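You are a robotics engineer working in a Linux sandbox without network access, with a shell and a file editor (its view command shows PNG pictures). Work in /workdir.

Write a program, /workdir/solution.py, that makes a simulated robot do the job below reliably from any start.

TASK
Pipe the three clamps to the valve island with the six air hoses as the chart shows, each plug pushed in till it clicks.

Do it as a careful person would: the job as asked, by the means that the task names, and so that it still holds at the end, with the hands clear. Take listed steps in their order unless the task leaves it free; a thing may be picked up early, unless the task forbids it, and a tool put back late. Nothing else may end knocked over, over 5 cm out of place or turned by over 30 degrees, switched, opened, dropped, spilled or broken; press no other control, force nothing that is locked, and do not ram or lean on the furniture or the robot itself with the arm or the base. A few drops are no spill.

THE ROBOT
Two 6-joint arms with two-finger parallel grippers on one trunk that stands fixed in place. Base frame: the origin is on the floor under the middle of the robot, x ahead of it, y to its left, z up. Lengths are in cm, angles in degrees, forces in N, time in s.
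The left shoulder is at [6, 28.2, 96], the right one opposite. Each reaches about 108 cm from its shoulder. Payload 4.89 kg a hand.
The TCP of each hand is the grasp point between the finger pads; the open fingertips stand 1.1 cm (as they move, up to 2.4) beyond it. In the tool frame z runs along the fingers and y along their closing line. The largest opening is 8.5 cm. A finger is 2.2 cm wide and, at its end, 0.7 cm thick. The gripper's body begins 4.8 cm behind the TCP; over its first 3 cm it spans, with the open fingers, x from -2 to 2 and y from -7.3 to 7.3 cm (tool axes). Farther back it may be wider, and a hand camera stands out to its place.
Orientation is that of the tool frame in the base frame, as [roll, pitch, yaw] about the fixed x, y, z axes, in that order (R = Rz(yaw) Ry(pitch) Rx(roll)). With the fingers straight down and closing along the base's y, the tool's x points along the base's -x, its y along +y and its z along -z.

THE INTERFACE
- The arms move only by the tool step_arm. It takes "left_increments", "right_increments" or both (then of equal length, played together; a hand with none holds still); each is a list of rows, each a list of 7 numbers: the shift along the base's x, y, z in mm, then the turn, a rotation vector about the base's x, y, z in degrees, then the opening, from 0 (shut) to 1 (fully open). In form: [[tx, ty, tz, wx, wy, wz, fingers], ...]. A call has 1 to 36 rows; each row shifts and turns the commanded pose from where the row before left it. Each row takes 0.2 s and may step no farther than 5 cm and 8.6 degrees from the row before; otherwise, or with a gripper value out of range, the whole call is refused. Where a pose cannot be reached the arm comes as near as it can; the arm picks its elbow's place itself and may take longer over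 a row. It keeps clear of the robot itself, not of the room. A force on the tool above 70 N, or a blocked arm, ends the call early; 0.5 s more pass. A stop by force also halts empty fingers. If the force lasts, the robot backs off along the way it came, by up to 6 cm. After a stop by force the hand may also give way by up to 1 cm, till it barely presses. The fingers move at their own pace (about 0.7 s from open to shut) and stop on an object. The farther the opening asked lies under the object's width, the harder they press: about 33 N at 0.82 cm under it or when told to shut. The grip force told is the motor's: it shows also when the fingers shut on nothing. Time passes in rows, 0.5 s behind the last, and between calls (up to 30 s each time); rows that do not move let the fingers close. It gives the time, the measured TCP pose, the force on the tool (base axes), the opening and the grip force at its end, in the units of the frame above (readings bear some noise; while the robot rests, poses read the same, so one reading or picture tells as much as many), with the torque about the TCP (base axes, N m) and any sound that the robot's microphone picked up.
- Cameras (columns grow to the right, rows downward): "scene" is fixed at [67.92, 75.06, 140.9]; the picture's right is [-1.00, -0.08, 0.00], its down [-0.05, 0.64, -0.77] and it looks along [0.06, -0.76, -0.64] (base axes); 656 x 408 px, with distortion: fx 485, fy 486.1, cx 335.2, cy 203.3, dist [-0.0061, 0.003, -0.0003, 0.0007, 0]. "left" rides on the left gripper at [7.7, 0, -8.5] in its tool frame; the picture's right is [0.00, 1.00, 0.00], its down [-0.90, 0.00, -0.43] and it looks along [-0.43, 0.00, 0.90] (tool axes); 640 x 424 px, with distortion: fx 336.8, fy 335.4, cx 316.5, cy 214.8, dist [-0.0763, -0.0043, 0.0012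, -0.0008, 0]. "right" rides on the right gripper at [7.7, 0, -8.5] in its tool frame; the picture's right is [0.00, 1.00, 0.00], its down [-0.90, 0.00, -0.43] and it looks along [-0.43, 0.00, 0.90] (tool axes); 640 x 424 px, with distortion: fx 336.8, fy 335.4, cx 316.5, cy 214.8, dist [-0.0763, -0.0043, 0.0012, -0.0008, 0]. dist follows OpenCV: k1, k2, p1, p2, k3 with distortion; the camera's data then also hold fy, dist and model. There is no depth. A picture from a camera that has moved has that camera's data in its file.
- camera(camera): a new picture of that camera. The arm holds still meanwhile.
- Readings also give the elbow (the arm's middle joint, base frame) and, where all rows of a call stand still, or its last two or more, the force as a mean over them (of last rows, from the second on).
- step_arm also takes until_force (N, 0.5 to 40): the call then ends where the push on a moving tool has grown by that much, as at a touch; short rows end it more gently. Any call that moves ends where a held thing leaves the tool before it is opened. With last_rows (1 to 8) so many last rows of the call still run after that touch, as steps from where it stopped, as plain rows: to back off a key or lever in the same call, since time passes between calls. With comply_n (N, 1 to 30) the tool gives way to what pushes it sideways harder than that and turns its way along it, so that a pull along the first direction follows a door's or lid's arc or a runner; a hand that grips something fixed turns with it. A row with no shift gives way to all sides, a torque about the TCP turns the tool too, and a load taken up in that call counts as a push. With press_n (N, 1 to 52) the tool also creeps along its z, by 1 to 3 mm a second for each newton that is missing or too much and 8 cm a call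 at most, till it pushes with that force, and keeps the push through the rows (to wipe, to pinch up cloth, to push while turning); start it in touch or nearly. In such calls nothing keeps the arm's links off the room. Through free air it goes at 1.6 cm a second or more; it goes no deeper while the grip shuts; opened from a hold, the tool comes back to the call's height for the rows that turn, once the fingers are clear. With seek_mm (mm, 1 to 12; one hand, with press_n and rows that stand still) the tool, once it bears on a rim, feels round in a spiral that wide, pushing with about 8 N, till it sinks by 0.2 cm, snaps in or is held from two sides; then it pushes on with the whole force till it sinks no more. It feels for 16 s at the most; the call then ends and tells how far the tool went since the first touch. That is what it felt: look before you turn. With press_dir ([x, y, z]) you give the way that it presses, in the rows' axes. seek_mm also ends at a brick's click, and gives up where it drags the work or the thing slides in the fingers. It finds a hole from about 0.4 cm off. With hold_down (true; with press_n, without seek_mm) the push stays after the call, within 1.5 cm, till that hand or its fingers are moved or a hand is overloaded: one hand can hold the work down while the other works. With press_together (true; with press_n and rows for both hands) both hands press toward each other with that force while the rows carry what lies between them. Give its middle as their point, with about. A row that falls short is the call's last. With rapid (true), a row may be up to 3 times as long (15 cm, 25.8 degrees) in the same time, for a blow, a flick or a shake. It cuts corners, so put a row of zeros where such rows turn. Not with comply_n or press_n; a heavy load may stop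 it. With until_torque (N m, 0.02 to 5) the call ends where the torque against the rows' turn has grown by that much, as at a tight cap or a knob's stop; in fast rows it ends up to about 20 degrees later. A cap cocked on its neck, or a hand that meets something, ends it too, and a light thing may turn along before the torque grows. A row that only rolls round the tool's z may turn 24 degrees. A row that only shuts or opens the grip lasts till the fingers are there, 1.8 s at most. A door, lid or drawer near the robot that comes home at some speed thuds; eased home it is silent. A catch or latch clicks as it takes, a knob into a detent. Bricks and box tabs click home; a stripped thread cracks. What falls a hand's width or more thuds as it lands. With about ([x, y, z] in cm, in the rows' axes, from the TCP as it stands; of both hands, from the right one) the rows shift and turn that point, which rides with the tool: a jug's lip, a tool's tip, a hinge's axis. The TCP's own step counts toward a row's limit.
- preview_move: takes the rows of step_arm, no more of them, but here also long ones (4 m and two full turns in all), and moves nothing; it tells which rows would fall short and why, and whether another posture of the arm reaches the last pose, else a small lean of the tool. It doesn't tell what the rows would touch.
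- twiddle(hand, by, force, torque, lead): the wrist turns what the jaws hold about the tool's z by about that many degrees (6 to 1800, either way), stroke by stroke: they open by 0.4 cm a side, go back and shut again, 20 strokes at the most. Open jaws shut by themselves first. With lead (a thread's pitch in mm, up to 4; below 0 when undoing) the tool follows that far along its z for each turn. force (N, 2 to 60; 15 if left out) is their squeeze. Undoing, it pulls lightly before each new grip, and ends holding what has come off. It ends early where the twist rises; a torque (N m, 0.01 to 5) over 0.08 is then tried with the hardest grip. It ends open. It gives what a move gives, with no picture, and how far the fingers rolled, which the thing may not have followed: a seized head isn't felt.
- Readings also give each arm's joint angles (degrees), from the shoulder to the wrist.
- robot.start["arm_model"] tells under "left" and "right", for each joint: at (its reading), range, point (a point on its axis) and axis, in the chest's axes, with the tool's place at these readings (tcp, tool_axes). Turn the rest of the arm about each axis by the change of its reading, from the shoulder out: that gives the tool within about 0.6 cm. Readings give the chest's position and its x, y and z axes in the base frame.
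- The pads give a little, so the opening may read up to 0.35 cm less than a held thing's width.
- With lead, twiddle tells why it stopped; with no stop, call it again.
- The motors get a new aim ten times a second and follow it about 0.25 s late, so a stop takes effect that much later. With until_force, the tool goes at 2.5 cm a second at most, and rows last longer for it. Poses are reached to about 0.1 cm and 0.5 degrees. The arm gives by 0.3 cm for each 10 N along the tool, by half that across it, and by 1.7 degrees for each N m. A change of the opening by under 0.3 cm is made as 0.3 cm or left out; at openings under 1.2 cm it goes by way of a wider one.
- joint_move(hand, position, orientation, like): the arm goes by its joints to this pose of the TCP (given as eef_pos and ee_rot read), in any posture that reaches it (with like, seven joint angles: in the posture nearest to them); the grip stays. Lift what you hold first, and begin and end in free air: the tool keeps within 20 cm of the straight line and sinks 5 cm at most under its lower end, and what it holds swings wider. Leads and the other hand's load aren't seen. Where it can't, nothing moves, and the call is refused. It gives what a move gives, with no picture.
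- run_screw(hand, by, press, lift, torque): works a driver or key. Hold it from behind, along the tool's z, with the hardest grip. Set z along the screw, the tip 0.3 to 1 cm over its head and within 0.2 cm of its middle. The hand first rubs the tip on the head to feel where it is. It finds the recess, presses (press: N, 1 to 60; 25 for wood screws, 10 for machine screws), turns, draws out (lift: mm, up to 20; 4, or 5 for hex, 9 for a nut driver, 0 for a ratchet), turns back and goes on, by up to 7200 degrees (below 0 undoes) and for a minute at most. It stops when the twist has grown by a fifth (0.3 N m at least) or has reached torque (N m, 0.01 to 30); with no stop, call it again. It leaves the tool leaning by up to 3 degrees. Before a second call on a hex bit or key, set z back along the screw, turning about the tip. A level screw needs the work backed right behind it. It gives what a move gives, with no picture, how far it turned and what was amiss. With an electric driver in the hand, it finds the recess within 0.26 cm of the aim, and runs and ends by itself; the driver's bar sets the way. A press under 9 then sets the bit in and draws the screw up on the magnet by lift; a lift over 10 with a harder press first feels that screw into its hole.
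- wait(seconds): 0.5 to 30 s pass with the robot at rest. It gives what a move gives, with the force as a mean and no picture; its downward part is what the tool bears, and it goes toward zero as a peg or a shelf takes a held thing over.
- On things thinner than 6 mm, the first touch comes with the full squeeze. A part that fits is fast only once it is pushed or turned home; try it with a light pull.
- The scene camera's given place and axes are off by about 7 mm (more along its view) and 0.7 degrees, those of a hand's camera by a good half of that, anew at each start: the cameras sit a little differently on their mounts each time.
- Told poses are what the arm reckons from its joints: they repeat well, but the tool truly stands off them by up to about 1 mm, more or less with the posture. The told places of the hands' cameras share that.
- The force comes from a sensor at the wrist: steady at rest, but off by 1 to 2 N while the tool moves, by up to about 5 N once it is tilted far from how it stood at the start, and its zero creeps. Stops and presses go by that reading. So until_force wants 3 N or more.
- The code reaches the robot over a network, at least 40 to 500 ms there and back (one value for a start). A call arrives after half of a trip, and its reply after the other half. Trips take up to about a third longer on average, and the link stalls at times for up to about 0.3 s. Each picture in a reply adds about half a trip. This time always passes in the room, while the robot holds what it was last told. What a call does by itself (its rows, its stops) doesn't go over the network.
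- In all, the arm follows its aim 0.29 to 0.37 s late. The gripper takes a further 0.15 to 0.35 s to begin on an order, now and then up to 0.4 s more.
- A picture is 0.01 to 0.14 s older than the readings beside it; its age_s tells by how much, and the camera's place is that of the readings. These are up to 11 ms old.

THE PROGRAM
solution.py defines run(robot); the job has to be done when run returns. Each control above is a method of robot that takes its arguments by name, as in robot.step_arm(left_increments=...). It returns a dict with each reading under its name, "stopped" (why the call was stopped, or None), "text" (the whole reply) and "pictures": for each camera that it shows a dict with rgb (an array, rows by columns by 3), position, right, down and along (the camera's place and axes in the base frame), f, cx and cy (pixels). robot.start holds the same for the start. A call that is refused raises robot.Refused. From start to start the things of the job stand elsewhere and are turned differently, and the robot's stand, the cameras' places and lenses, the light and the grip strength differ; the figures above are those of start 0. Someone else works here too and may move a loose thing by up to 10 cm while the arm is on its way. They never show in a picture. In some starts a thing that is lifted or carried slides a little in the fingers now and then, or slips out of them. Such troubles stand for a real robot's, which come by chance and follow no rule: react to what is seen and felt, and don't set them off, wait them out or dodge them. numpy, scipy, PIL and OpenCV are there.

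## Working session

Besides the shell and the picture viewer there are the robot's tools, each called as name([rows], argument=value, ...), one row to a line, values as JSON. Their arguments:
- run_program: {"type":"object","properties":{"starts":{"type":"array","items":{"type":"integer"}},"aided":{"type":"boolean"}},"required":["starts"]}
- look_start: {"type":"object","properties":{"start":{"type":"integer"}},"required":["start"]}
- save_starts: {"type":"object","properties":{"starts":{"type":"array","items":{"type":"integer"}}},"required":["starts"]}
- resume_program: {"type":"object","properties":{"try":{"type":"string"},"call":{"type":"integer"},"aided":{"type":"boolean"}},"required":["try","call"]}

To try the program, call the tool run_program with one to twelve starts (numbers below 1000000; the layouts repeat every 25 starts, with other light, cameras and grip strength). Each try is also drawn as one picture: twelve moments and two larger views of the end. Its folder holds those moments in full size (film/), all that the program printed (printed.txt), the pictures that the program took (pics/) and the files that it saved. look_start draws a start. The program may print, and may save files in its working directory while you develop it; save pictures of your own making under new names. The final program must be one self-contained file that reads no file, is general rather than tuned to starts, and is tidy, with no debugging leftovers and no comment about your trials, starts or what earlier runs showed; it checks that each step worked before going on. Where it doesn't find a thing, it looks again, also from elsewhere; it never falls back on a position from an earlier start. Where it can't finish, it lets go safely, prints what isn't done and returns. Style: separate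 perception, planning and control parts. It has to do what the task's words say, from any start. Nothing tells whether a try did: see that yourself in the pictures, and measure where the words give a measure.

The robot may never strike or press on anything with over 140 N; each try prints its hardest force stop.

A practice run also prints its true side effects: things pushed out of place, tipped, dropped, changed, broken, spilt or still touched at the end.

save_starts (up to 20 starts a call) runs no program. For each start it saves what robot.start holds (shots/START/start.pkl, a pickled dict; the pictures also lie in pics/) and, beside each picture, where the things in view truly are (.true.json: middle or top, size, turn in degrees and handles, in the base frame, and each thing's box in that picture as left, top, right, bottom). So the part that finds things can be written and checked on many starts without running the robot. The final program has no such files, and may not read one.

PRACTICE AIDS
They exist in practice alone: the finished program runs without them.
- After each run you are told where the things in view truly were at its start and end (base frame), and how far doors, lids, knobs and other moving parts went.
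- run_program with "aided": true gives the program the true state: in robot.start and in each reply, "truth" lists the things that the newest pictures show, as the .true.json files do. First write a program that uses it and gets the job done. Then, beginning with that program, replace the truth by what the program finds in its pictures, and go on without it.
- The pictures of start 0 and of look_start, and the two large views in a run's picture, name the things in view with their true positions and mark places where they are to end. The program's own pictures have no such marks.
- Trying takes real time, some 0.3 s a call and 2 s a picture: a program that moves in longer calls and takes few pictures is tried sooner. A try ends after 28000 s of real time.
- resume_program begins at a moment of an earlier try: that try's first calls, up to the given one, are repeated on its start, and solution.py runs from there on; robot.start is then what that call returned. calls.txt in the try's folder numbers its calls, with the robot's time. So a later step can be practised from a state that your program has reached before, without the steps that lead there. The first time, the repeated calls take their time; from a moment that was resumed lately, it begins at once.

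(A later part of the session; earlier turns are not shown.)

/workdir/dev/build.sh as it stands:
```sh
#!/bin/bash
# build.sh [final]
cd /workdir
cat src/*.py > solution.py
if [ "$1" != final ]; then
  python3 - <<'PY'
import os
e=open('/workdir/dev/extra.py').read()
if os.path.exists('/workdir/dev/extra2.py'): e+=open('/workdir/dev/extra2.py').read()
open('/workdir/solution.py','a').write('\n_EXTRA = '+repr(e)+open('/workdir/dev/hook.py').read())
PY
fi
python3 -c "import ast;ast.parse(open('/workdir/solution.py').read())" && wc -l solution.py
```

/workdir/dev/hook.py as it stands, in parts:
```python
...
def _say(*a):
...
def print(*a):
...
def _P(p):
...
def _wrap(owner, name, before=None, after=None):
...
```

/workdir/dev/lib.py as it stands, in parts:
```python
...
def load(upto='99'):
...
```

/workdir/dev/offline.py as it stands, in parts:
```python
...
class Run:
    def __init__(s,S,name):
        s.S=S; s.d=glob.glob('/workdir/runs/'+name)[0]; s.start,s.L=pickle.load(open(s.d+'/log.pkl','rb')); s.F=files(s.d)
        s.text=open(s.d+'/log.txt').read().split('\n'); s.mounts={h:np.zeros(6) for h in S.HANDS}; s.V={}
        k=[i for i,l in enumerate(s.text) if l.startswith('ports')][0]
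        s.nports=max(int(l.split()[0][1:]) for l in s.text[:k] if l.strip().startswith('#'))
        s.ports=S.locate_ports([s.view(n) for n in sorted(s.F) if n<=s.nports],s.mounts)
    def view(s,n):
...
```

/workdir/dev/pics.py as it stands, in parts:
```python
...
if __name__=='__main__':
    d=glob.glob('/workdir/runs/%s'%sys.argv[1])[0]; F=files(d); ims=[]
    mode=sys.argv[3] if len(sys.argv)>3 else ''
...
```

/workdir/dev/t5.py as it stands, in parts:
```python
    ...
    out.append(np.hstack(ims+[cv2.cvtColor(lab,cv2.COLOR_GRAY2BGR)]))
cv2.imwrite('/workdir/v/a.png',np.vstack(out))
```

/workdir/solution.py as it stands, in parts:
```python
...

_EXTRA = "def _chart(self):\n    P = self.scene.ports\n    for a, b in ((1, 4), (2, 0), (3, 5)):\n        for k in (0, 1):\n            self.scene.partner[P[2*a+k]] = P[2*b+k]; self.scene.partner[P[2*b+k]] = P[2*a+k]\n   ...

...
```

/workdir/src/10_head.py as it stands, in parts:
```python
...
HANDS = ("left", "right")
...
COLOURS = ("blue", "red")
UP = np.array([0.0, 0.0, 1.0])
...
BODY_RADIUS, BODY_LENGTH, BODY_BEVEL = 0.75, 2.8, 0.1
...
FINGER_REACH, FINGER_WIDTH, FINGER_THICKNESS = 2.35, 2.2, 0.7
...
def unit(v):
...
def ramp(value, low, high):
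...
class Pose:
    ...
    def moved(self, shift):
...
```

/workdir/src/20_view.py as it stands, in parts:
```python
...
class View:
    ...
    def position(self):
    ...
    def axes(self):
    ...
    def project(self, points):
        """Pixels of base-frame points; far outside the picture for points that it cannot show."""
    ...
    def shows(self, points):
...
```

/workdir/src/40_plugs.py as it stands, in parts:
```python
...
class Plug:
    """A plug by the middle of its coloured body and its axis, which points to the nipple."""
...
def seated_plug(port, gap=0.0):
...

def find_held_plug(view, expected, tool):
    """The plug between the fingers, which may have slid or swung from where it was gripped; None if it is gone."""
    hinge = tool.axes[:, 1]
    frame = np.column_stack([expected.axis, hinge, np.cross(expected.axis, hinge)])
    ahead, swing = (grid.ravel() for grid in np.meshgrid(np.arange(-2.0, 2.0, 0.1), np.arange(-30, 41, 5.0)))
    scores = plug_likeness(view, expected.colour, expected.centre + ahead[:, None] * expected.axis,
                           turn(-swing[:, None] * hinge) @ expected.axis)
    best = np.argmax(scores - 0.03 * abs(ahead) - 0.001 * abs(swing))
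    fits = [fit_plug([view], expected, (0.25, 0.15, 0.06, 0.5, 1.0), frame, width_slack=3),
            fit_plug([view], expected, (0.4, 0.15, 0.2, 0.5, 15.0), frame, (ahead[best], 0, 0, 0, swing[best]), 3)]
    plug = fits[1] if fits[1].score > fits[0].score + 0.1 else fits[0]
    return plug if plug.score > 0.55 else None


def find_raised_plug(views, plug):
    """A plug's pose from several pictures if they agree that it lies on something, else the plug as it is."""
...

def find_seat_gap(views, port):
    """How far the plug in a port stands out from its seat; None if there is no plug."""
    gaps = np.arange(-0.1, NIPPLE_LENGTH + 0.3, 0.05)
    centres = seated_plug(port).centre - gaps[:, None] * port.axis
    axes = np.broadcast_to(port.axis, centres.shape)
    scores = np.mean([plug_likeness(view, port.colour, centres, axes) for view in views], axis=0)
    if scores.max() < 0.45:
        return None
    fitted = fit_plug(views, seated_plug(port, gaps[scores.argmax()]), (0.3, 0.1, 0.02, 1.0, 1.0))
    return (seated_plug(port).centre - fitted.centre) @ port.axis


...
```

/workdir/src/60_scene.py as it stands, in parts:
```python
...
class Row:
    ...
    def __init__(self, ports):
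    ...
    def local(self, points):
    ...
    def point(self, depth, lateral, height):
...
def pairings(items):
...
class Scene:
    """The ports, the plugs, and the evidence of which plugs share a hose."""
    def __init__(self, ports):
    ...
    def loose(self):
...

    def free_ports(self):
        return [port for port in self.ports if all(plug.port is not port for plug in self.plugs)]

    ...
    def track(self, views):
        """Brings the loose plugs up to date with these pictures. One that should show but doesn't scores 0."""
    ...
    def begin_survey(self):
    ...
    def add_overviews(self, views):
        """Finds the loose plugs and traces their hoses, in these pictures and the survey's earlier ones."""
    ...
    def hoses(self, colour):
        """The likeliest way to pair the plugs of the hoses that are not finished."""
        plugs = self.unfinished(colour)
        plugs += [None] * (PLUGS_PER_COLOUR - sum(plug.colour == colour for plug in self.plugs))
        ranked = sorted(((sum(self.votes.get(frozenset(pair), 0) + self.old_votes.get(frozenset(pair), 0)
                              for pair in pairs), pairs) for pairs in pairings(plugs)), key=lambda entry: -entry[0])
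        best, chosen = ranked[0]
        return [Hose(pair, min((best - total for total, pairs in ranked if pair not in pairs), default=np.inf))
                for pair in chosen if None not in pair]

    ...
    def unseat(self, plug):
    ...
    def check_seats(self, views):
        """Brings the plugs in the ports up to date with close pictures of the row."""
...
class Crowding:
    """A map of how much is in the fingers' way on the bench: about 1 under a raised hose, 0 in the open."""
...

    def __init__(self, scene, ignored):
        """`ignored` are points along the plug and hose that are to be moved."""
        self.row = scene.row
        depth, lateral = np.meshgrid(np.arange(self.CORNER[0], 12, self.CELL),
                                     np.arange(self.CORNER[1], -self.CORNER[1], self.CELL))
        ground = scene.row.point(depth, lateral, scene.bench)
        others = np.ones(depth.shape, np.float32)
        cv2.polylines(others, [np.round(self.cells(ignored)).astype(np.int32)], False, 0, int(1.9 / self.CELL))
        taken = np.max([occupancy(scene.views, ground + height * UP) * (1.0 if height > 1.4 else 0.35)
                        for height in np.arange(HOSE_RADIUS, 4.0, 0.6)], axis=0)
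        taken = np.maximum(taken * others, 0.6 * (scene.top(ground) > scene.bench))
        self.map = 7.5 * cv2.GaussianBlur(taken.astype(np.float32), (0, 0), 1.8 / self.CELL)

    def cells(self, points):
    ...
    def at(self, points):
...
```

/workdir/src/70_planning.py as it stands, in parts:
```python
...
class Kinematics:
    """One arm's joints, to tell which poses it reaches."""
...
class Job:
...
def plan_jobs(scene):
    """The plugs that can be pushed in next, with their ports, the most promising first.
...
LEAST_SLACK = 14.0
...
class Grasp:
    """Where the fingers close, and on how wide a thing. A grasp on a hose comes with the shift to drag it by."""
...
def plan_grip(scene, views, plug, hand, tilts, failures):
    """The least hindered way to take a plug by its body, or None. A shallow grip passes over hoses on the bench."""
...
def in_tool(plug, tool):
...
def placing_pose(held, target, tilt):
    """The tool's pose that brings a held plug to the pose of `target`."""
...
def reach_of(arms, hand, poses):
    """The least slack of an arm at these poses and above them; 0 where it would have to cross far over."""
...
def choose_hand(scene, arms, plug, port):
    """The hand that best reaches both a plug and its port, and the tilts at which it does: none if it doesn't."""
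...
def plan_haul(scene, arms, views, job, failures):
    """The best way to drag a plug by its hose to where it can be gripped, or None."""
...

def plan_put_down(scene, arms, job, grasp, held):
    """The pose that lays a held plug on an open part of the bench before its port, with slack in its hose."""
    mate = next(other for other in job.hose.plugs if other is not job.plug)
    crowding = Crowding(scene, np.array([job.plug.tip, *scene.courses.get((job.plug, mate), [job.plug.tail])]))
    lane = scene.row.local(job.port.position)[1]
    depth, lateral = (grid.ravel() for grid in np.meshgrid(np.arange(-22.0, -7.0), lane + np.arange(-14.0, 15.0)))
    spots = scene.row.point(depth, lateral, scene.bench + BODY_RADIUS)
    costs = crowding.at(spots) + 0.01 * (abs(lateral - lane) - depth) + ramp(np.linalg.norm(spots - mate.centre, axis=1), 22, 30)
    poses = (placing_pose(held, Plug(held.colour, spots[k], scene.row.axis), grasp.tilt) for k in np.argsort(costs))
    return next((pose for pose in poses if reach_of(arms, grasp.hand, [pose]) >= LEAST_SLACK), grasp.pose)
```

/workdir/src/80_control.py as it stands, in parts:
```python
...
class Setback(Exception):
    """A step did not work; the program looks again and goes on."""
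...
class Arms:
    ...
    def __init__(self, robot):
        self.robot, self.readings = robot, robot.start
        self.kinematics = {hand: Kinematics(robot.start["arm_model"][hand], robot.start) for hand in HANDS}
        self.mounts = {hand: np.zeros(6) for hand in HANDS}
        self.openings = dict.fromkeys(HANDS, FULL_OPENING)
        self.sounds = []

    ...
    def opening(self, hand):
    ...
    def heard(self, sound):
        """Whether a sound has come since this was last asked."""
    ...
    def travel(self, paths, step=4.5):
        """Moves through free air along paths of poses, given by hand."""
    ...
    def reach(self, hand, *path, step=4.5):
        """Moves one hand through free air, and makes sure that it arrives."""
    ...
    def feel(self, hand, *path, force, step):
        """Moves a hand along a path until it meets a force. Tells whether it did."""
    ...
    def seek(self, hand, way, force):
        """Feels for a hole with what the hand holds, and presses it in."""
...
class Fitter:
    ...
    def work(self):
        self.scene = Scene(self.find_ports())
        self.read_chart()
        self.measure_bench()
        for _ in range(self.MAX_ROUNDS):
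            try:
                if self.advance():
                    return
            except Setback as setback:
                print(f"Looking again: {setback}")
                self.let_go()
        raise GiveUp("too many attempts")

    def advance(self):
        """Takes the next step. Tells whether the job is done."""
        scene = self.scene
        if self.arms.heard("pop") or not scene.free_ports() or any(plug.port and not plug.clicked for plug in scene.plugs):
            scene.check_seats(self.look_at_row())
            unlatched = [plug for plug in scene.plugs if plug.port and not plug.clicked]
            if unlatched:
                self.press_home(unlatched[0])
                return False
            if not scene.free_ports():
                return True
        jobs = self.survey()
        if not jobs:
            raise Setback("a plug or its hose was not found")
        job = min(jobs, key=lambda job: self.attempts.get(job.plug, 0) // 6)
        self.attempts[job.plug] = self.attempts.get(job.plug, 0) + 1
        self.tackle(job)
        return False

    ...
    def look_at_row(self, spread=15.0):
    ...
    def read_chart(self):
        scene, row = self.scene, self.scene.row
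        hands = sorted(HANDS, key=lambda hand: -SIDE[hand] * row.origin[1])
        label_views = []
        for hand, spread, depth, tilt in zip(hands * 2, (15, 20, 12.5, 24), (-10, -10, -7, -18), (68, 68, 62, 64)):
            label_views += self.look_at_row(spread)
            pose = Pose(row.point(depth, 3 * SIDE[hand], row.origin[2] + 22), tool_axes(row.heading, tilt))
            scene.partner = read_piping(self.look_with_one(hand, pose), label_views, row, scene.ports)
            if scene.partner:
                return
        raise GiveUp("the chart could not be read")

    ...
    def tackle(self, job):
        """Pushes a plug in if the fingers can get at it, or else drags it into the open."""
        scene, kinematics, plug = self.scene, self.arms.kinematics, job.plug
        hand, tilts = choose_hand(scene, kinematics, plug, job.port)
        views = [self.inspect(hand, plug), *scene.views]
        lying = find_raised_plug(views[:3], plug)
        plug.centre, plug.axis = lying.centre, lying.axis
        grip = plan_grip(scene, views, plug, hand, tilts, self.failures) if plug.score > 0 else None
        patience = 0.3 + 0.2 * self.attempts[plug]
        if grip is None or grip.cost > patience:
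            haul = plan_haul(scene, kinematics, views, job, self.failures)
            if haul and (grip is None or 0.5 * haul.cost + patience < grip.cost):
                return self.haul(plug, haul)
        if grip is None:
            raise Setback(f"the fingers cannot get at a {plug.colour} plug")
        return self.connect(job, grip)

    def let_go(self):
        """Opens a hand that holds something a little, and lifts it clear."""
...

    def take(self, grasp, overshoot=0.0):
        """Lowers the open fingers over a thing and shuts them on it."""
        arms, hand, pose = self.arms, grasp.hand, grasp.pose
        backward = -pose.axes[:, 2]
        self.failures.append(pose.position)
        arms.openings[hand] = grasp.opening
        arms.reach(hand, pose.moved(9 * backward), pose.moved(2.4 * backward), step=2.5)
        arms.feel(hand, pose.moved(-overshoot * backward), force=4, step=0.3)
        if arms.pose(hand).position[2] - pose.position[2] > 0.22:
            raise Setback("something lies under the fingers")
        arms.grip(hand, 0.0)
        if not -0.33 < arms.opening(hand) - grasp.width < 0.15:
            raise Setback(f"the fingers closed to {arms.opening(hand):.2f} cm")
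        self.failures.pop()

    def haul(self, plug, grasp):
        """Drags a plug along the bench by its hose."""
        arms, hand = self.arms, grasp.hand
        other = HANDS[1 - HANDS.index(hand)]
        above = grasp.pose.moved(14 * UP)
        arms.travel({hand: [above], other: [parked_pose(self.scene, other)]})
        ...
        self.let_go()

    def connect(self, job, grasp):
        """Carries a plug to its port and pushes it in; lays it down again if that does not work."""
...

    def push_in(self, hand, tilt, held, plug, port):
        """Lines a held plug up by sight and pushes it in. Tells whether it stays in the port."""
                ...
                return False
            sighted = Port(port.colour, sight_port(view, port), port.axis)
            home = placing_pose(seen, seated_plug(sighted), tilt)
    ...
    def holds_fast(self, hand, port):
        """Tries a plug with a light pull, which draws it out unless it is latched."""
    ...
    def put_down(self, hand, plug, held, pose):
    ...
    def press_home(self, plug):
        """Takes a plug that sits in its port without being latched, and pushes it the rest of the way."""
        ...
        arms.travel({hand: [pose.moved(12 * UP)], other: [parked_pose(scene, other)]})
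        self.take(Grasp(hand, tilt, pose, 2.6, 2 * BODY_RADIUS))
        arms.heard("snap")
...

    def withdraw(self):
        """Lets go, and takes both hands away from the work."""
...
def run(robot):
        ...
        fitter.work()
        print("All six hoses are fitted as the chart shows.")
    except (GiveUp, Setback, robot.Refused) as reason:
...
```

```bash
cd /workdir && cat > dev/edit.py <<'E'
def sub(p,a,b,n=1):
    p='/workdir/src/'+p; s=open(p).read(); assert s.count(a)==n,(p,a[:60],s.count(a)); open(p,'w').write(s.replace(a,b))
def between(p,a,b,new):
    p='/workdir/src/'+p; s=open(p).read(); i=s.index(a); j=s.index(b,i) if b else len(s); open(p,'w').write(s[:i]+new+s[j:])
E
cd dev && python3 - <<'E'
from edit import *
sub('60_scene.py','''        ranked = sorted(((sum(self.votes.get(frozenset(pair), 0) + self.old_votes.get(frozenset(pair), 0)
                              for pair in pairs), pairs) for pairs in pairings(plugs)), key=lambda entry: -entry[0])
''','''        possible = [pairs for pairs in pairings(plugs) if not any(a and b and a.port and b.port for a, b in pairs)]
        ranked = sorted(((sum(self.votes.get(frozenset(pair), 0) + self.old_votes.get(frozenset(pair), 0)
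                              for pair in pairs), pairs) for pairs in possible), key=lambda entry: -entry[0])
''')
between('70_planning.py','def plan_put_down',None,'''def plan_put_down(scene, arms, grasp, held, port):
    """The pose that lays a held plug on an open part of the bench before its port, with slack in its hose."""
    lane = scene.row.local(port.position)[1]
    depth, lateral = (grid.ravel() for grid in np.meshgrid(np.arange(-22.0, -7.0), lane + np.arange(-14.0, 15.0)))
    spots = scene.row.point(depth, lateral, scene.bench + BODY_RADIUS)
    stretch = np.linalg.norm(spots - scene.partner[port].position, axis=1)
    costs = Crowding(scene).at(spots) + 0.01 * (abs(lateral - lane) - depth) + ramp(stretch, 24, 34)
    poses = (placing_pose(held, Plug(held.colour, spots[k], scene.row.axis), grasp.tilt) for k in np.argsort(costs))
    return next((pose for pose in poses if reach_of(arms, grasp.hand, [pose]) >= LEAST_SLACK), grasp.pose)


''')
sub('60_scene.py','''    def __init__(self, scene, ignored):
        """`ignored` are points along the plug and hose that are to be moved."""''','''    def __init__(self, scene, *ignored):
        """`ignored` are lines of points along things that are to be moved."""''')
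sub('60_scene.py','''        cv2.polylines(others, [np.round(self.cells(ignored)).astype(np.int32)], False, 0, int(1.9 / self.CELL))
''','''        for line in ignored:
            cv2.polylines(others, [np.round(self.cells(line)).astype(np.int32)], False, 0, int(1.9 / self.CELL))
''')
sub('80_control.py','''                print(f"Looking again: {setback}")
                self.let_go()''','''                print(f"Looking again: {setback}")
                self.recover()''')
sub('80_control.py','return self.haul(plug, haul)','return self.haul(haul)')
sub('80_control.py','def haul(self, plug, grasp):','def haul(self, grasp):')
sub('80_control.py','''        arms.reach(hand, pose.moved(9 * backward), pose.moved(2.4 * backward), step=2.5)''','''        arms.reach(hand, *[pose.moved(9 * backward)] * 3, pose.moved(2.4 * backward), step=2.5)''')
sub('80_control.py','''    def take(self, grasp, overshoot=0.0):''','''    def recover(self):
        """Lets go after a setback. What a hand holds in the air is set down first."""
        arms = self.arms
        for hand in HANDS:
            pose = arms.pose(hand)
            drop = pose.position[2] - (self.scene.bench + FINGER_REACH + 0.5)
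            if arms.openings[hand] == 0 and arms.opening(hand) > 0.15 and drop > 1 and not self.scene.unlatched():
                arms.feel(hand, pose.moved(-drop * UP), force=4, step=0.5)
        self.let_go()

    def take(self, grasp, overshoot=0.0):''')
sub('60_scene.py','''    def free_ports(self):''','''    def unlatched(self):
        return [plug for plug in self.plugs if plug.port and not plug.clicked]

    def free_ports(self):''')
between('80_control.py','        if self.arms.heard("pop")','            if not scene.free_ports():\n                return True','''        if self.arms.heard("pop") or scene.unlatched() or not scene.free_ports():
            scene.check_seats(self.look_at_row())
            if scene.unlatched():
                self.press_home(scene.unlatched()[0])
                return False
''')
between('80_control.py','    def connect(self','    def push_in(','''    def take_plug(self, plug, grasp):
        """Grips a plug, and gives its pose in the tool's frame."""
        self.take(grasp)
        held = in_tool(plug, self.arms.pose(grasp.hand))
        return Plug(held.colour, held.centre * (1, 0, 1), unit(held.axis * (1, 0, 1)))

    def connect(self, job, grasp):
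        """Carries a plug over the other hoses to its port, and puts it in."""
        held = self.take_plug(job.plug, grasp)
        tool = self.arms.pose(grasp.hand)
        goal = placing_pose(held, seated_plug(job.port, self.STANDOFF), grasp.tilt)
        high = goal.moved(self.CARRY_HEIGHT * UP)
        lifted = tool.moved((high.position - tool.position) * UP)
        retreat = min((high.position - lifted.position) @ job.port.axis, 0) * job.port.axis
        self.arms.reach(grasp.hand, lifted, lifted.moved(retreat), high, goal, step=2.0)
        self.insert(grasp, held, job.plug, job.port)

    def insert(self, grasp, held, plug, port):
        """Pushes in a plug that is held before its port, or else lays it down to be taken afresh."""
        if not self.push_in(grasp.hand, grasp.tilt, held, plug, port):
            self.put_down(grasp.hand, plug, held, plan_put_down(self.scene, self.arms.kinematics, grasp, held, port))
            raise Setback(f"a {plug.colour} plug did not go in")
        self.failures.clear()
        self.let_go()

''')
between('80_control.py','        self.take(Grasp(hand, tilt, pose, 2.6','    def withdraw','''        grasp = Grasp(hand, tilt, pose, 2.6, 2 * BODY_RADIUS)
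        held = self.take_plug(plug, grasp)
        arms.heard("snap")
        arms.seek(hand, port.axis, self.PUSH + 4)
        plug.clicked = arms.heard("snap") or self.holds_fast(hand, port)
        if plug.clicked:
            return self.let_go()
        scene.unseat(plug)
        arms.reach(hand, placing_pose(held, seated_plug(port, self.STANDOFF), tilt), step=0.6)
        return self.insert(grasp, held, plug, port)

''')
sub('80_control.py','''            self.let_go()
            self.arms.travel({hand: [parked_pose''','''            self.let_go()
            self.arms.travel({hand: [parked_pose''')
E
cat > /workdir/dev/t6.py <<'E'
# plan grips and hauls offline at the JOB lines of a run
from offline import *
import time
S=load(); R=Run(S,sys.argv[1]); want=set(map(int,sys.argv[2].split(','))) if len(sys.argv)>2 else None
K={h:S.Kinematics(R.start['arm_model'][h],R.start) for h in S.HANDS}
bench=float([l for l in R.text if l.startswith('bench')][0].split()[1])
seated=[]; cams=[]; ims=[]
def draw(im,v,g,col):
    for sgn in(-1,1):
        c=[g.pose.position+g.pose.axes@(a*1.1,sgn*(g.opening/2+b*0.7),2.35) for a,b in((-1,0),(1,0),(1,1),(-1,1))]
        cv2.polylines(im,[np.round(v.project(np.array(c))*2).astype(np.int32)],True,col,1,cv2.LINE_AA)
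    if g.shift is not None:
        p=g.pose.position-2.2*S.UP; a,b=np.round(v.project(np.array([p,p+g.shift]))*2).astype(int); cv2.arrowedLine(im,tuple(map(int,a)),tuple(map(int,b)),col,1,cv2.LINE_AA)
for i,l in enumerate(R.text):
    w=l.split()
    if not w: continue
    if w[0][0]=='#':
        n=int(w[0][1:])
        if w[1]=='cam': cams.append(n)
        if 'snap' in l: seated.append(port)
    if w[0]=='JOB':
        port=int(w[10]); pos=np.array([float(w[2][2:]),float(w[3])]); close=n+2
        if want and n not in want: continue
        sc=S.Scene(R.ports); sc.bench=bench; P=R.ports
        for a,b in((1,4),(2,0),(3,5)):
            for k in(0,1): sc.partner[P[2*a+k]]=P[2*b+k]; sc.partner[P[2*b+k]]=P[2*a+k]
        for k in seated:
            p=S.seated_plug(P[k]); p.port=P[k]; p.clicked=True; sc.plugs.append(p)
        vs=[n]; 
        while vs[0]-1 in cams or (vs[0]-2 in cams and vs[0]-3 in cams and len(vs)%2==0 and 'SURVEY' not in ' '.join(x for x in R.text[i-3*len(vs)//2-3:i-1])): vs.insert(0,vs[0]-1 if vs[0]-1 in cams else vs[0]-2)
        t=time.time(); sc.begin_survey(); sc.add_overviews([R.view(k) for k in vs[:2]]); t1=time.time()-t
        t=time.time(); jobs=S.plan_jobs(sc); t2=time.time()-t
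        plug=min(sc.loose(),key=lambda p:np.linalg.norm(p.centre[:2]-pos))
        hose=[h for c in S.COLOURS for h in sc.hoses(c) if plug in h.plugs]
        views=list(sc.views)
        if close in R.F and close+1 not in R.F: views.insert(0,R.view(close)); sc.track(views[:1])
        t=time.time(); hand,tilts=S.choose_hand(sc,K,plug,P[port]); r=S.find_raised_plug(views[:3],plug)
        g=S.plan_grip(sc,views,plug,hand,tilts,[]); t3=time.time()-t; t=time.time()
        h=S.plan_haul(sc,K,views,S.Job(plug,P[port],hose[0]),[]) if hose and (g is None or g.cost>0.5) else None; t4=time.time()-t
        print(n,plug.colour,plug.centre[:2],'s%.2f'%plug.score,'raised' if r is not plug else '',hand[0],tilts,g and 'grip t%d o%.1f z%.2f c%.2f'%(g.tilt,g.opening,g.pose.position[2]-bench,g.cost),h and 'haul %s c%.2f'%(h.hand,h.cost),
              '| first job',jobs and (jobs[0].plug.centre[:2].round(),P.index(jobs[0].port)),'t %.1f %.1f %.1f %.1f'%(t1,t2,t3,t4))
        if g is None or g.cost>0.3:
            v=min(sc.views,key=lambda v:abs(v.position[1]-pos[1])); im=cv2.resize(v.rgb[...,::-1],None,fx=2,fy=2,interpolation=cv2.INTER_CUBIC)
            if g: draw(im,v,g,(0,255,255))
            if h: draw(im,v,h,(0,255,0))
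            c=(v.project(plug.centre-7*sc.row.axis)*2).astype(int); im=cv2.copyMakeBorder(im,250,250,250,250,0)
            im=im[c[1]+50:c[1]+450,c[0]+60:c[0]+440][::-1,::-1].copy(); cv2.putText(im,str(n),(5,390),0,0.6,(0,255,0),2); ims.append(im)
if ims:
    while len(ims)%5: ims.append(ims[0]*0)
    cv2.imwrite('/workdir/v/a.png',np.vstack([np.hstack(ims[i:i+5]) for i in range(0,len(ims),5)]))
E
python3 t6.py 009_start5 29,44,59,74,83,98,122,145,175,221,236,245
```

```text
29 blue [ 74.84 -29.88] s0.93  r [15.0, 0.0, 25.0] grip t25 o2.7 z2.79 c1.89 haul right c0.36 | first job (array([74.,  6.]), 9) t 2.7 0.0 0.1 0.2
44 blue [ 74.59 -23.06] s0.98  r [15.0, 0.0, 25.0] grip t15 o2.7 z2.75 c0.00 None | first job (array([ 75., -23.]), 6) t 3.3 0.0 0.1 0.0
59 red [73.41 10.77] s0.96  l [15.0, 0.0, 25.0] grip t15 o2.7 z2.75 c0.00 None | first job (array([74.,  6.]), 9) t 2.3 0.0 0.1 0.0
74 red [74.44  5.81] s0.90  r [15.0, 0.0, 25.0] grip t25 o2.7 z2.79 c1.22 haul left c0.25 | first job (array([74.,  6.]), 9) t 2.3 0.0 0.1 0.2
83 blue [72.69 -2.45] s0.94  r [15.0, 0.0, 25.0] grip t0 o2.7 z2.55 c0.11 None | first job (array([74.,  6.]), 9) t 2.2 0.0 0.1 0.0
98 blue [73.74  3.23] s0.83  l [15.0, 0.0, 25.0] grip t15 o2.7 z2.75 c2.85 haul left c0.24 | first job (array([74.,  3.]), 2) t 2.8 0.0 0.1 0.2
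122 red [ 70.46 -15.35] s0.88  r [15.0, 0.0, 25.0] grip t25 o2.7 z2.79 c0.36 None | first job (array([74.,  3.]), 2) t 2.9 0.0 0.1 0.0
145 red [ 72.37 -10.18] s0.92  r [15.0, 0.0, 25.0] grip t15 o2.7 z2.75 c0.00 None | first job (array([74.,  3.]), 2) t 2.7 0.0 0.1 0.0
175 red [72.9  18.49] s0.95  l [15.0, 0.0, 25.0] grip t15 o2.7 z2.75 c0.26 None | first job (array([74.,  3.]), 2) t 2.0 0.0 0.1 0.0
221 blue [73.46 24.71] s0.98  l [15.0, 0.0, 25.0] grip t15 o2.7 z2.75 c0.00 None | first job (array([74.,  3.]), 2) t 1.3 0.0 0.1 0.0
236 blue [74.05  3.06] s0.71  l [15.0, 0.0, 25.0] None haul right c0.31 | first job (array([74.,  3.]), 2) t 0.7 0.0 0.1 0.2
245 red [74.49  5.94] s0.89  r [15.0, 0.0, 25.0] None haul left c0.34 | first job (array([74.,  3.]), 2) t 0.7 0.0 0.1 0.2
```

View /workdir/v/a.png

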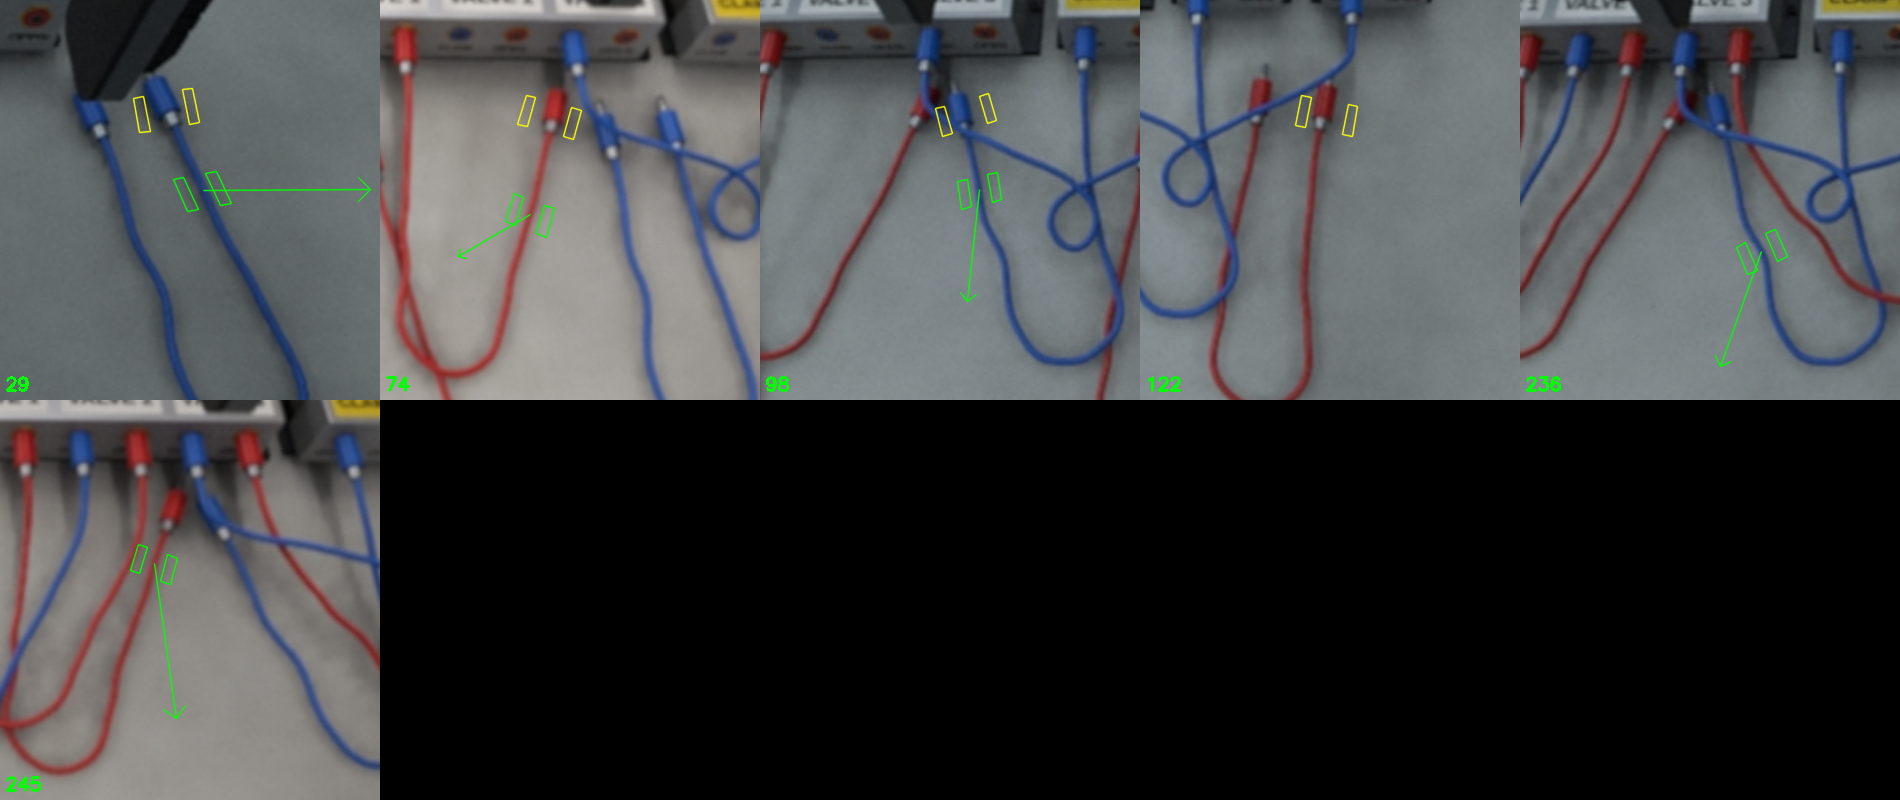

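```bash
cd /workdir && sed -i 's/if g is None or g.cost>0.3:/if g is None or g.cost>0.2:/' dev/t6.py && cd dev && python3 t6.py 009_start5 175,183,191 && cp ../v/a.png ../v/b.png && python3 pics.py 009_start5 177,185,193 && python3 - <<'E'
import cv2,numpy as np
a=cv2.imread('/workdir/v/a.png'); b=cv2.imread('/workdir/v/b.png')[:,:1140]
a=np.hstack([cv2.resize(a[150:350,640*i+225:640*i+415],(380,400),interpolation=cv2.INTER_CUBIC) for i in range(3)])
cv2.imwrite('/workdir/v/a.png',np.vstack([a,b]))
E
```

```text
175 red [72.9  18.49] s0.95  l [15.0, 0.0, 25.0] grip t15 o2.7 z2.75 c0.26 None | first job (array([74.,  3.]), 2) t 2.3 0.0 0.1 0.0
183 red [72.88 18.53] s0.94  l [15.0, 0.0, 25.0] grip t15 o2.7 z2.75 c0.43 None | first job (array([74.,  3.]), 2) t 2.0 0.0 0.2 0.0
191 red [72.88 18.55] s0.93  l [15.0, 0.0, 25.0] grip t15 o2.7 z2.75 c0.52 haul left c0.28 | first job (array([74.,  3.]), 2) t 2.0 0.0 0.1 0.2
```

View /workdir/v/a.png

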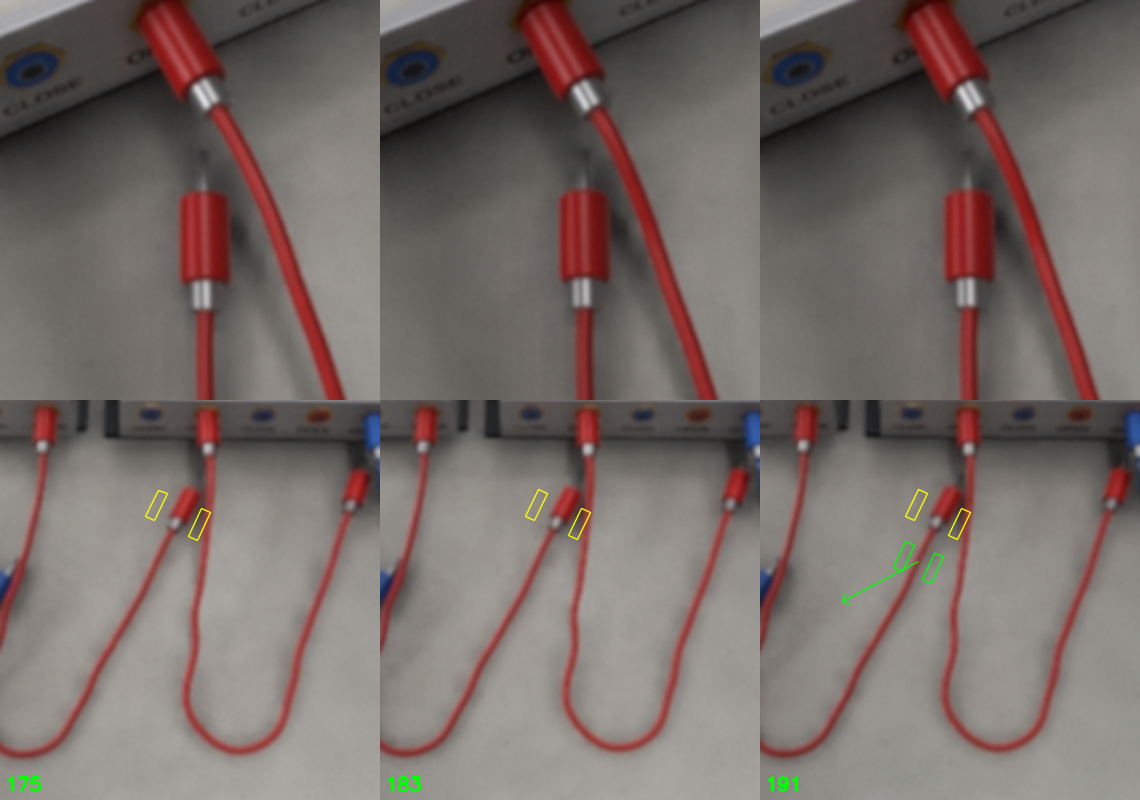

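```bash
cd /workdir && cat > dev/extra.py <<'E'
_wrap(Fitter, 'find_ports', after=lambda r, s: _say('ports', r[0].position, r[-1].position, s.arms.mounts))
def _pp(r, v, lv, row, P):
    got = r and [P.index(r[q]) for q in P]
    _say('chart', 'ok' if got == [4, 5, 8, 9, 0, 1, 10, 11, 2, 3, 6, 7] else got)
_wrap(_G, 'read_piping', after=_pp)
_wrap(Fitter, 'measure_bench', after=lambda r, s: _say('bench %.2f' % s.scene.bench))
def _sv(r, s):
    sc = s.scene
    _say('SURVEY', ' '.join('%d%s(%.0f,%.0f,h%.0f,%.2f)' % (sc.plugs.index(p), p.colour[0], *sc.row.local(p.centre), p.heading, p.score) for p in sc.loose()),
         '||', ' '.join('%d-%d v%.0f m%.0f' % (*map(sc.plugs.index, h.plugs), sc.votes.get(frozenset(h.plugs), 0), min(h.margin, 99)) for c in COLOURS for h in sc.hoses(c)))
_wrap(Fitter, 'survey', after=_sv)
_SNAP = {}
def _adv(s):
    sc = s.scene; v, sc.views = sc.views, []
    _SNAP[len(_LOG)] = _pickle.dumps(([(p.colour, p.position, p.axis) for p in sc.ports], s.arms.mounts, sc.bench,
        [(p.colour, p.centre, p.axis, p.score, p.port and sc.ports.index(p.port), p.clicked) for p in sc.plugs]))
    sc.views = v
    if not _LIVE: _pickle.dump(_SNAP, open('snap.pkl', 'wb'))
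_wrap(Fitter, 'advance', before=_adv)
_wrap(Fitter, 'tackle', before=lambda s, j: _say('JOB', s.scene.plugs.index(j.plug), '%s(%.1f,%.1f,h%.0f)' % (j.plug.colour[0], *s.scene.row.local(j.plug.centre), j.plug.heading), s.scene.ports.index(j.port), j.port.position))
_wrap(Fitter, 'inspect', after=lambda r, s, h, p: _say('  inspect', _P(p)))
_wrap(_G, 'find_raised_plug', after=lambda r, v, p: r is p or _say('NOTE raised %.1f' % (r.centre[2] - p.centre[2])))
_wrap(_G, 'plan_grip', after=lambda r, *a: _say('NOTE', 'nogrip' if r is None else 'c%.2f' % r.cost))
_wrap(_G, 'plan_haul', after=lambda r, sc, a, v, j, f: _say('NOTE', 'nohaul' if r is None else 'haul%.2f' % r.cost))
_wrap(Fitter, 'haul', before=lambda s, g: _say('NOTE HAUL@(%.0f,%.0f)by(%.0f,%.0f)' % (*s.scene.row.local(g.pose.position), *g.shift[:2])))
_wrap(Fitter, 'take', before=lambda s, g, **k: (_say('  take', g.pose.position), _say('NOTE %s%d o%.1f z%.2f' % (g.hand[0], g.tilt, g.opening, g.pose.position[2] - s.scene.bench))))
_wrap(Fitter, 'press_home', before=lambda s, p: _say('JOB', s.scene.plugs.index(p), 'PRESS', s.scene.ports.index(p.port)))
_wrap(Fitter, 'put_down', before=lambda s, h, p, held, pose: _say('NOTE PUTDOWN(%.0f,%.0f)' % s.scene.row.local(pose.position)))
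_wrap(Fitter, 'holds_fast', after=lambda r, *a: _say('NOTE fast=%s' % r))
_wrap(_G, 'find_held_plug', after=lambda r, v, e, t: _say('NOTE held', None if r is None else 'p%.0f s%.2f %.2f,%.2f,%.2f' % (np.degrees(np.arcsin(r.axis[2])), r.score, *(r.centre - e.centre))))
_wrap(_G, 'sight_port', after=lambda r, v, p: _say('  ring', r - p.position))
_wrap(_G, 'find_seat_gap', after=lambda r, v, p: _say('NOTE', 'g-' if r is None else 'g%.2f' % r))
_wrap(Scene, 'check_seats', before=lambda s, v: _say('JOB seats'))
E
cat > dev/brief.py <<'E'
# brief.py [-a] GLOB.. : one line per job; without -a, clean jobs are only counted
import sys,glob,re
ALL='-a' in sys.argv
for d in sorted(sum((glob.glob('/workdir/runs/%s'%a) for a in sys.argv[1:] if a!='-a'),[])):
    out=[]; cur=''; clean=0; head=''; n=''
    def flush():
        global cur,clean
        if cur:
            if not ALL and re.fullmatch(r'\S+ \d+ \S+ \d+ c0.[0-2]\d \S+ \S+ z2.[5-8]\d held p-?\d s\S+ -?0.[0-2]\d,-?0.[0-2]\d,-?0.[0-2]\d SNAP',cur) and 'z2.8' not in cur: clean+=1; out.append('.'+cur.split()[3])
            else: out.append('\n'+cur[:300]+' ')
        cur=''
    for l in open(d+'/log.txt'):
        l=l.rstrip(); w=l.split()
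        if not w: continue
        if w[0].startswith('#'):
            n=w[0]
            if 'seek_mm' in l and 'snap' not in l:
                m=re.search(r'(\[[^[]*\])[^[]*$',l); cur+=' seek%s NOSNAP'%(m.group(1).replace(' ','') if m else '')
            if "'until_force': 6" in l and 'stopped' in l: cur+=' GUARD'
            for k in('snap','pop','thud'):
                if k in l.replace('stopped',''): cur+=' '+k.upper()
        elif w[0]=='JOB': flush(); cur=n+' '+' '.join(w[1:4])
        elif w[0]=='PRINT': cur+=' !! '+' '.join(w[1:]).replace('Looking again: ','').replace('All six hoses are fitted as the chart shows.','DONE')[:90]
        elif w[0]=='NOTE': cur+=' '+' '.join(w[1:])
        elif w[0] in('real','bench','chart'): head+=' '+l
        elif w[0]=='CRASH': head+=' CRASH '+open(d+'/log.txt').read().split('CRASH')[1][-500:]
    flush(); print('=====',d[14:],head); print(''.join(out).strip('\n'))
E
dev/build.sh
```

```text
1703 solution.py
```

run_program(starts=[0,3,5])

```text
start 0: the program ran to its end; ended at 1215 s after 512 calls; force stops 0; side effects: none; picture: runs/010_start0/film.png
truly, at the start (base frame, cm): blue air hose middle [69.4, 34.3, 74.3]; blue hose plug middle [82.0, 34.6, 74.7], turned -100.0 degrees; blue hose plug middle [81.1, 29.8, 74.7], turned -100.0 degrees; red air hose middle [71.5, 19.0, 74.3]; red hose plug middle [84.1, 17.6, 74.7], turned -107.0 degrees; red hose plug middle [82.6, 13.0, 74.7], turned -107.0 degrees; red air hose middle [67.9, 9.2, 74.3]; red hose plug middle [80.2, 6.5, 74.7], turned -113.0 degrees; red hose plug middle [78.2, 2.1, 74.7], turned -113.0 degrees; blue air hose middle [66.3, -5.0, 74.3]; blue hose plug middle [78.7, -3.5, 74.7], turned -94.0 degrees; blue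 hose plug middle [78.4, -8.3, 74.7], turned -94.0 degrees; red air hose middle [63.5, -16.1, 74.3]; red hose plug middle [76.1, -16.9, 74.7], turned -105.0 degrees; red hose plug middle [74.8, -21.5, 74.7], turned -105.0 degrees; blue air hose middle [62.8, -31.9, 74.3]
truly, at the end (base frame, cm): blue air hose middle [76.2, 17.5, 76.3]; blue hose plug middle [87.5, 27.6, 78.0], turned -89.0 degrees; blue hose plug middle [87.5, 8.0, 78.0], turned -90.0 degrees; red air hose middle [76.4, 13.0, 76.0]; red hose plug middle [87.5, 23.4, 78.0], turned -90.0 degrees; red hose plug middle [87.5, 4.0, 78.0], turned -90.0 degrees; red air hose middle [77.9, -1.2, 76.3]; red hose plug middle [87.5, 12.0, 78.0], turned -90.0 degrees; red hose plug middle [87.5, -15.6, 78.0], turned -91.0 degrees; blue air hose middle [77.4, 1.6, 76.4]; blue hose plug middle [87.4, 15.9, 78.0], turned -88.0 degrees; blue hose plug middle [87.5, -11.4, 78.0], turned -91.0 degrees; red air hose middle [76.6, -15.3, 76.1]; red hose plug middle [87.5, -4.0, 78.0], turned -90.0 degrees; red hose plug middle [87.5, -26.6, 78.0], turned -90.0 degrees; blue air hose middle [76.8, -12.1, 76.3]
PRINT All six hoses are fitted as the chart shows. | real 2376 cpu 34 calls 512

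start 3: the program ran to its end; ended at 793 s after 342 calls; force stops 1, the hardest at 102 N; side effects: none; picture: runs/010_start3/film.png
truly, at the start (base frame, cm): blue air hose middle [70.1, 30.9, 74.3]; blue hose plug middle [82.5, 28.7, 74.7], turned -111.0 degrees; blue hose plug middle [80.8, 24.2, 74.7], turned -111.0 degrees; red air hose middle [69.3, 14.4, 74.3]; red hose plug middle [81.8, 13.1, 74.7], turned -107.0 degrees; red hose plug middle [80.4, 8.5, 74.7], turned -107.0 degrees; red air hose middle [70.5, -1.2, 74.3]; red hose plug middle [81.9, 4.0, 74.7], turned -76.0 degrees; red hose plug middle [83.0, -0.7, 74.7], turned -76.0 degrees; blue air hose middle [71.4, -11.3, 74.3]; blue hose plug middle [83.7, -8.8, 74.7], turned -89.0 degrees; blue hose plug middle [83.8, -13.6, 74.7], turned -89.0 degrees; red air hose middle [67.8, -19.3, 74.3]; red hose plug middle [80.4, -19.4, 74.7], turned -102.0 degrees; red hose plug middle [79.4, -24.1, 74.7], turned -102.0 degrees; blue air hose middle [69.0, -38.4, 74.3]
truly, at the end (base frame, cm): blue air hose middle [76.1, 12.5, 76.3]; blue hose plug middle [87.5, 22.5, 78.0], turned -89.0 degrees; blue hose plug middle [87.5, 3.0, 78.0], turned -90.0 degrees; red air hose middle [76.2, 8.9, 76.0]; red hose plug middle [87.5, 18.4, 78.0], turned -90.0 degrees; red hose plug middle [87.5, -1.0, 78.0], turned -90.0 degrees; red air hose middle [77.6, -6.3, 76.1]; red hose plug middle [87.5, 7.0, 78.0], turned -89.0 degrees; red hose plug middle [87.5, -20.6, 78.0], turned -91.0 degrees; blue air hose middle [77.7, -3.5, 76.2]; blue hose plug middle [87.5, 11.0, 78.0], turned -90.0 degrees; blue hose plug middle [87.5, -16.4, 78.0], turned -90.0 degrees; red air hose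 middle [76.6, -19.8, 76.4]; red hose plug middle [87.5, -9.0, 78.0], turned -90.0 degrees; red hose plug middle [87.5, -31.6, 78.0], turned -91.0 degrees; blue air hose middle [76.8, -17.8, 76.4]
PRINT Looking again: stopped in row 4 (right hand): the force on the t | PRINT All six hoses are fitted as the chart shows. | real 1484 cpu 29 calls 342

start 5: the program ran to its end; ended at 465 s after 239 calls; force stops 0; side effects: none; picture: runs/010_start5/film.png
truly, at the start (base frame, cm): blue air hose middle [57.4, 39.9, 74.3]; blue hose plug middle [69.1, 35.4, 74.7], turned -122.0 degrees; blue hose plug middle [66.5, 31.3, 74.7], turned -122.0 degrees; red air hose middle [58.2, 19.0, 74.3]; red hose plug middle [69.7, 24.2, 74.7], turned -77.0 degrees; red hose plug middle [70.8, 19.5, 74.7], turned -77.0 degrees; red air hose middle [61.8, 6.8, 74.3]; red hose plug middle [73.7, 10.7, 74.7], turned -83.0 degrees; red hose plug middle [74.3, 5.9, 74.7], turned -83.0 degrees; blue air hose middle [60.7, -1.1, 74.3]; blue hose plug middle [72.8, 2.3, 74.7], turned -86.0 degrees; blue hose plug middle [73.1, -2.5, 74.7], turned -86.0 degrees; red air hose middle [58.8, -11.6, 74.3]; red hose plug middle [71.4, -10.8, 74.7], turned -98.0 degrees; red hose plug middle [70.7, -15.6, 74.7], turned -98.0 degrees; blue air hose middle [62.7, -29.8, 74.3]
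truly, at the end (base frame, cm): blue air hose middle [65.9, 22.4, 76.2]; blue hose plug middle [77.0, 32.5, 78.0], turned -89.0 degrees; blue hose plug middle [77.5, 13.0, 78.0], turned -90.0 degrees; red air hose middle [66.2, 18.8, 76.0]; red hose plug middle [77.5, 28.4, 78.0], turned -90.0 degrees; red hose plug middle [77.6, 9.0, 78.0], turned -90.0 degrees; red air hose middle [67.6, 3.7, 76.0]; red hose plug middle [77.5, 17.0, 78.0], turned -89.0 degrees; red hose plug middle [77.5, -10.6, 78.0], turned -91.0 degrees; blue air hose middle [67.7, 6.5, 76.3]; blue hose plug middle [77.5, 21.0, 78.0], turned -89.0 degrees; blue hose plug middle [77.5, -6.4, 78.0], turned -90.0 degrees; red air hose middle [66.7, -9.8, 76.2]; red hose plug middle [77.5, 1.0, 78.0], turned -90.0 degrees; red hose plug middle [77.5, -21.6, 78.0], turned -91.0 degrees; blue air hose middle [66.5, -6.2, 76.3]
PRINT All six hoses are fitted as the chart shows. | real 931 cpu 25 calls 239
```

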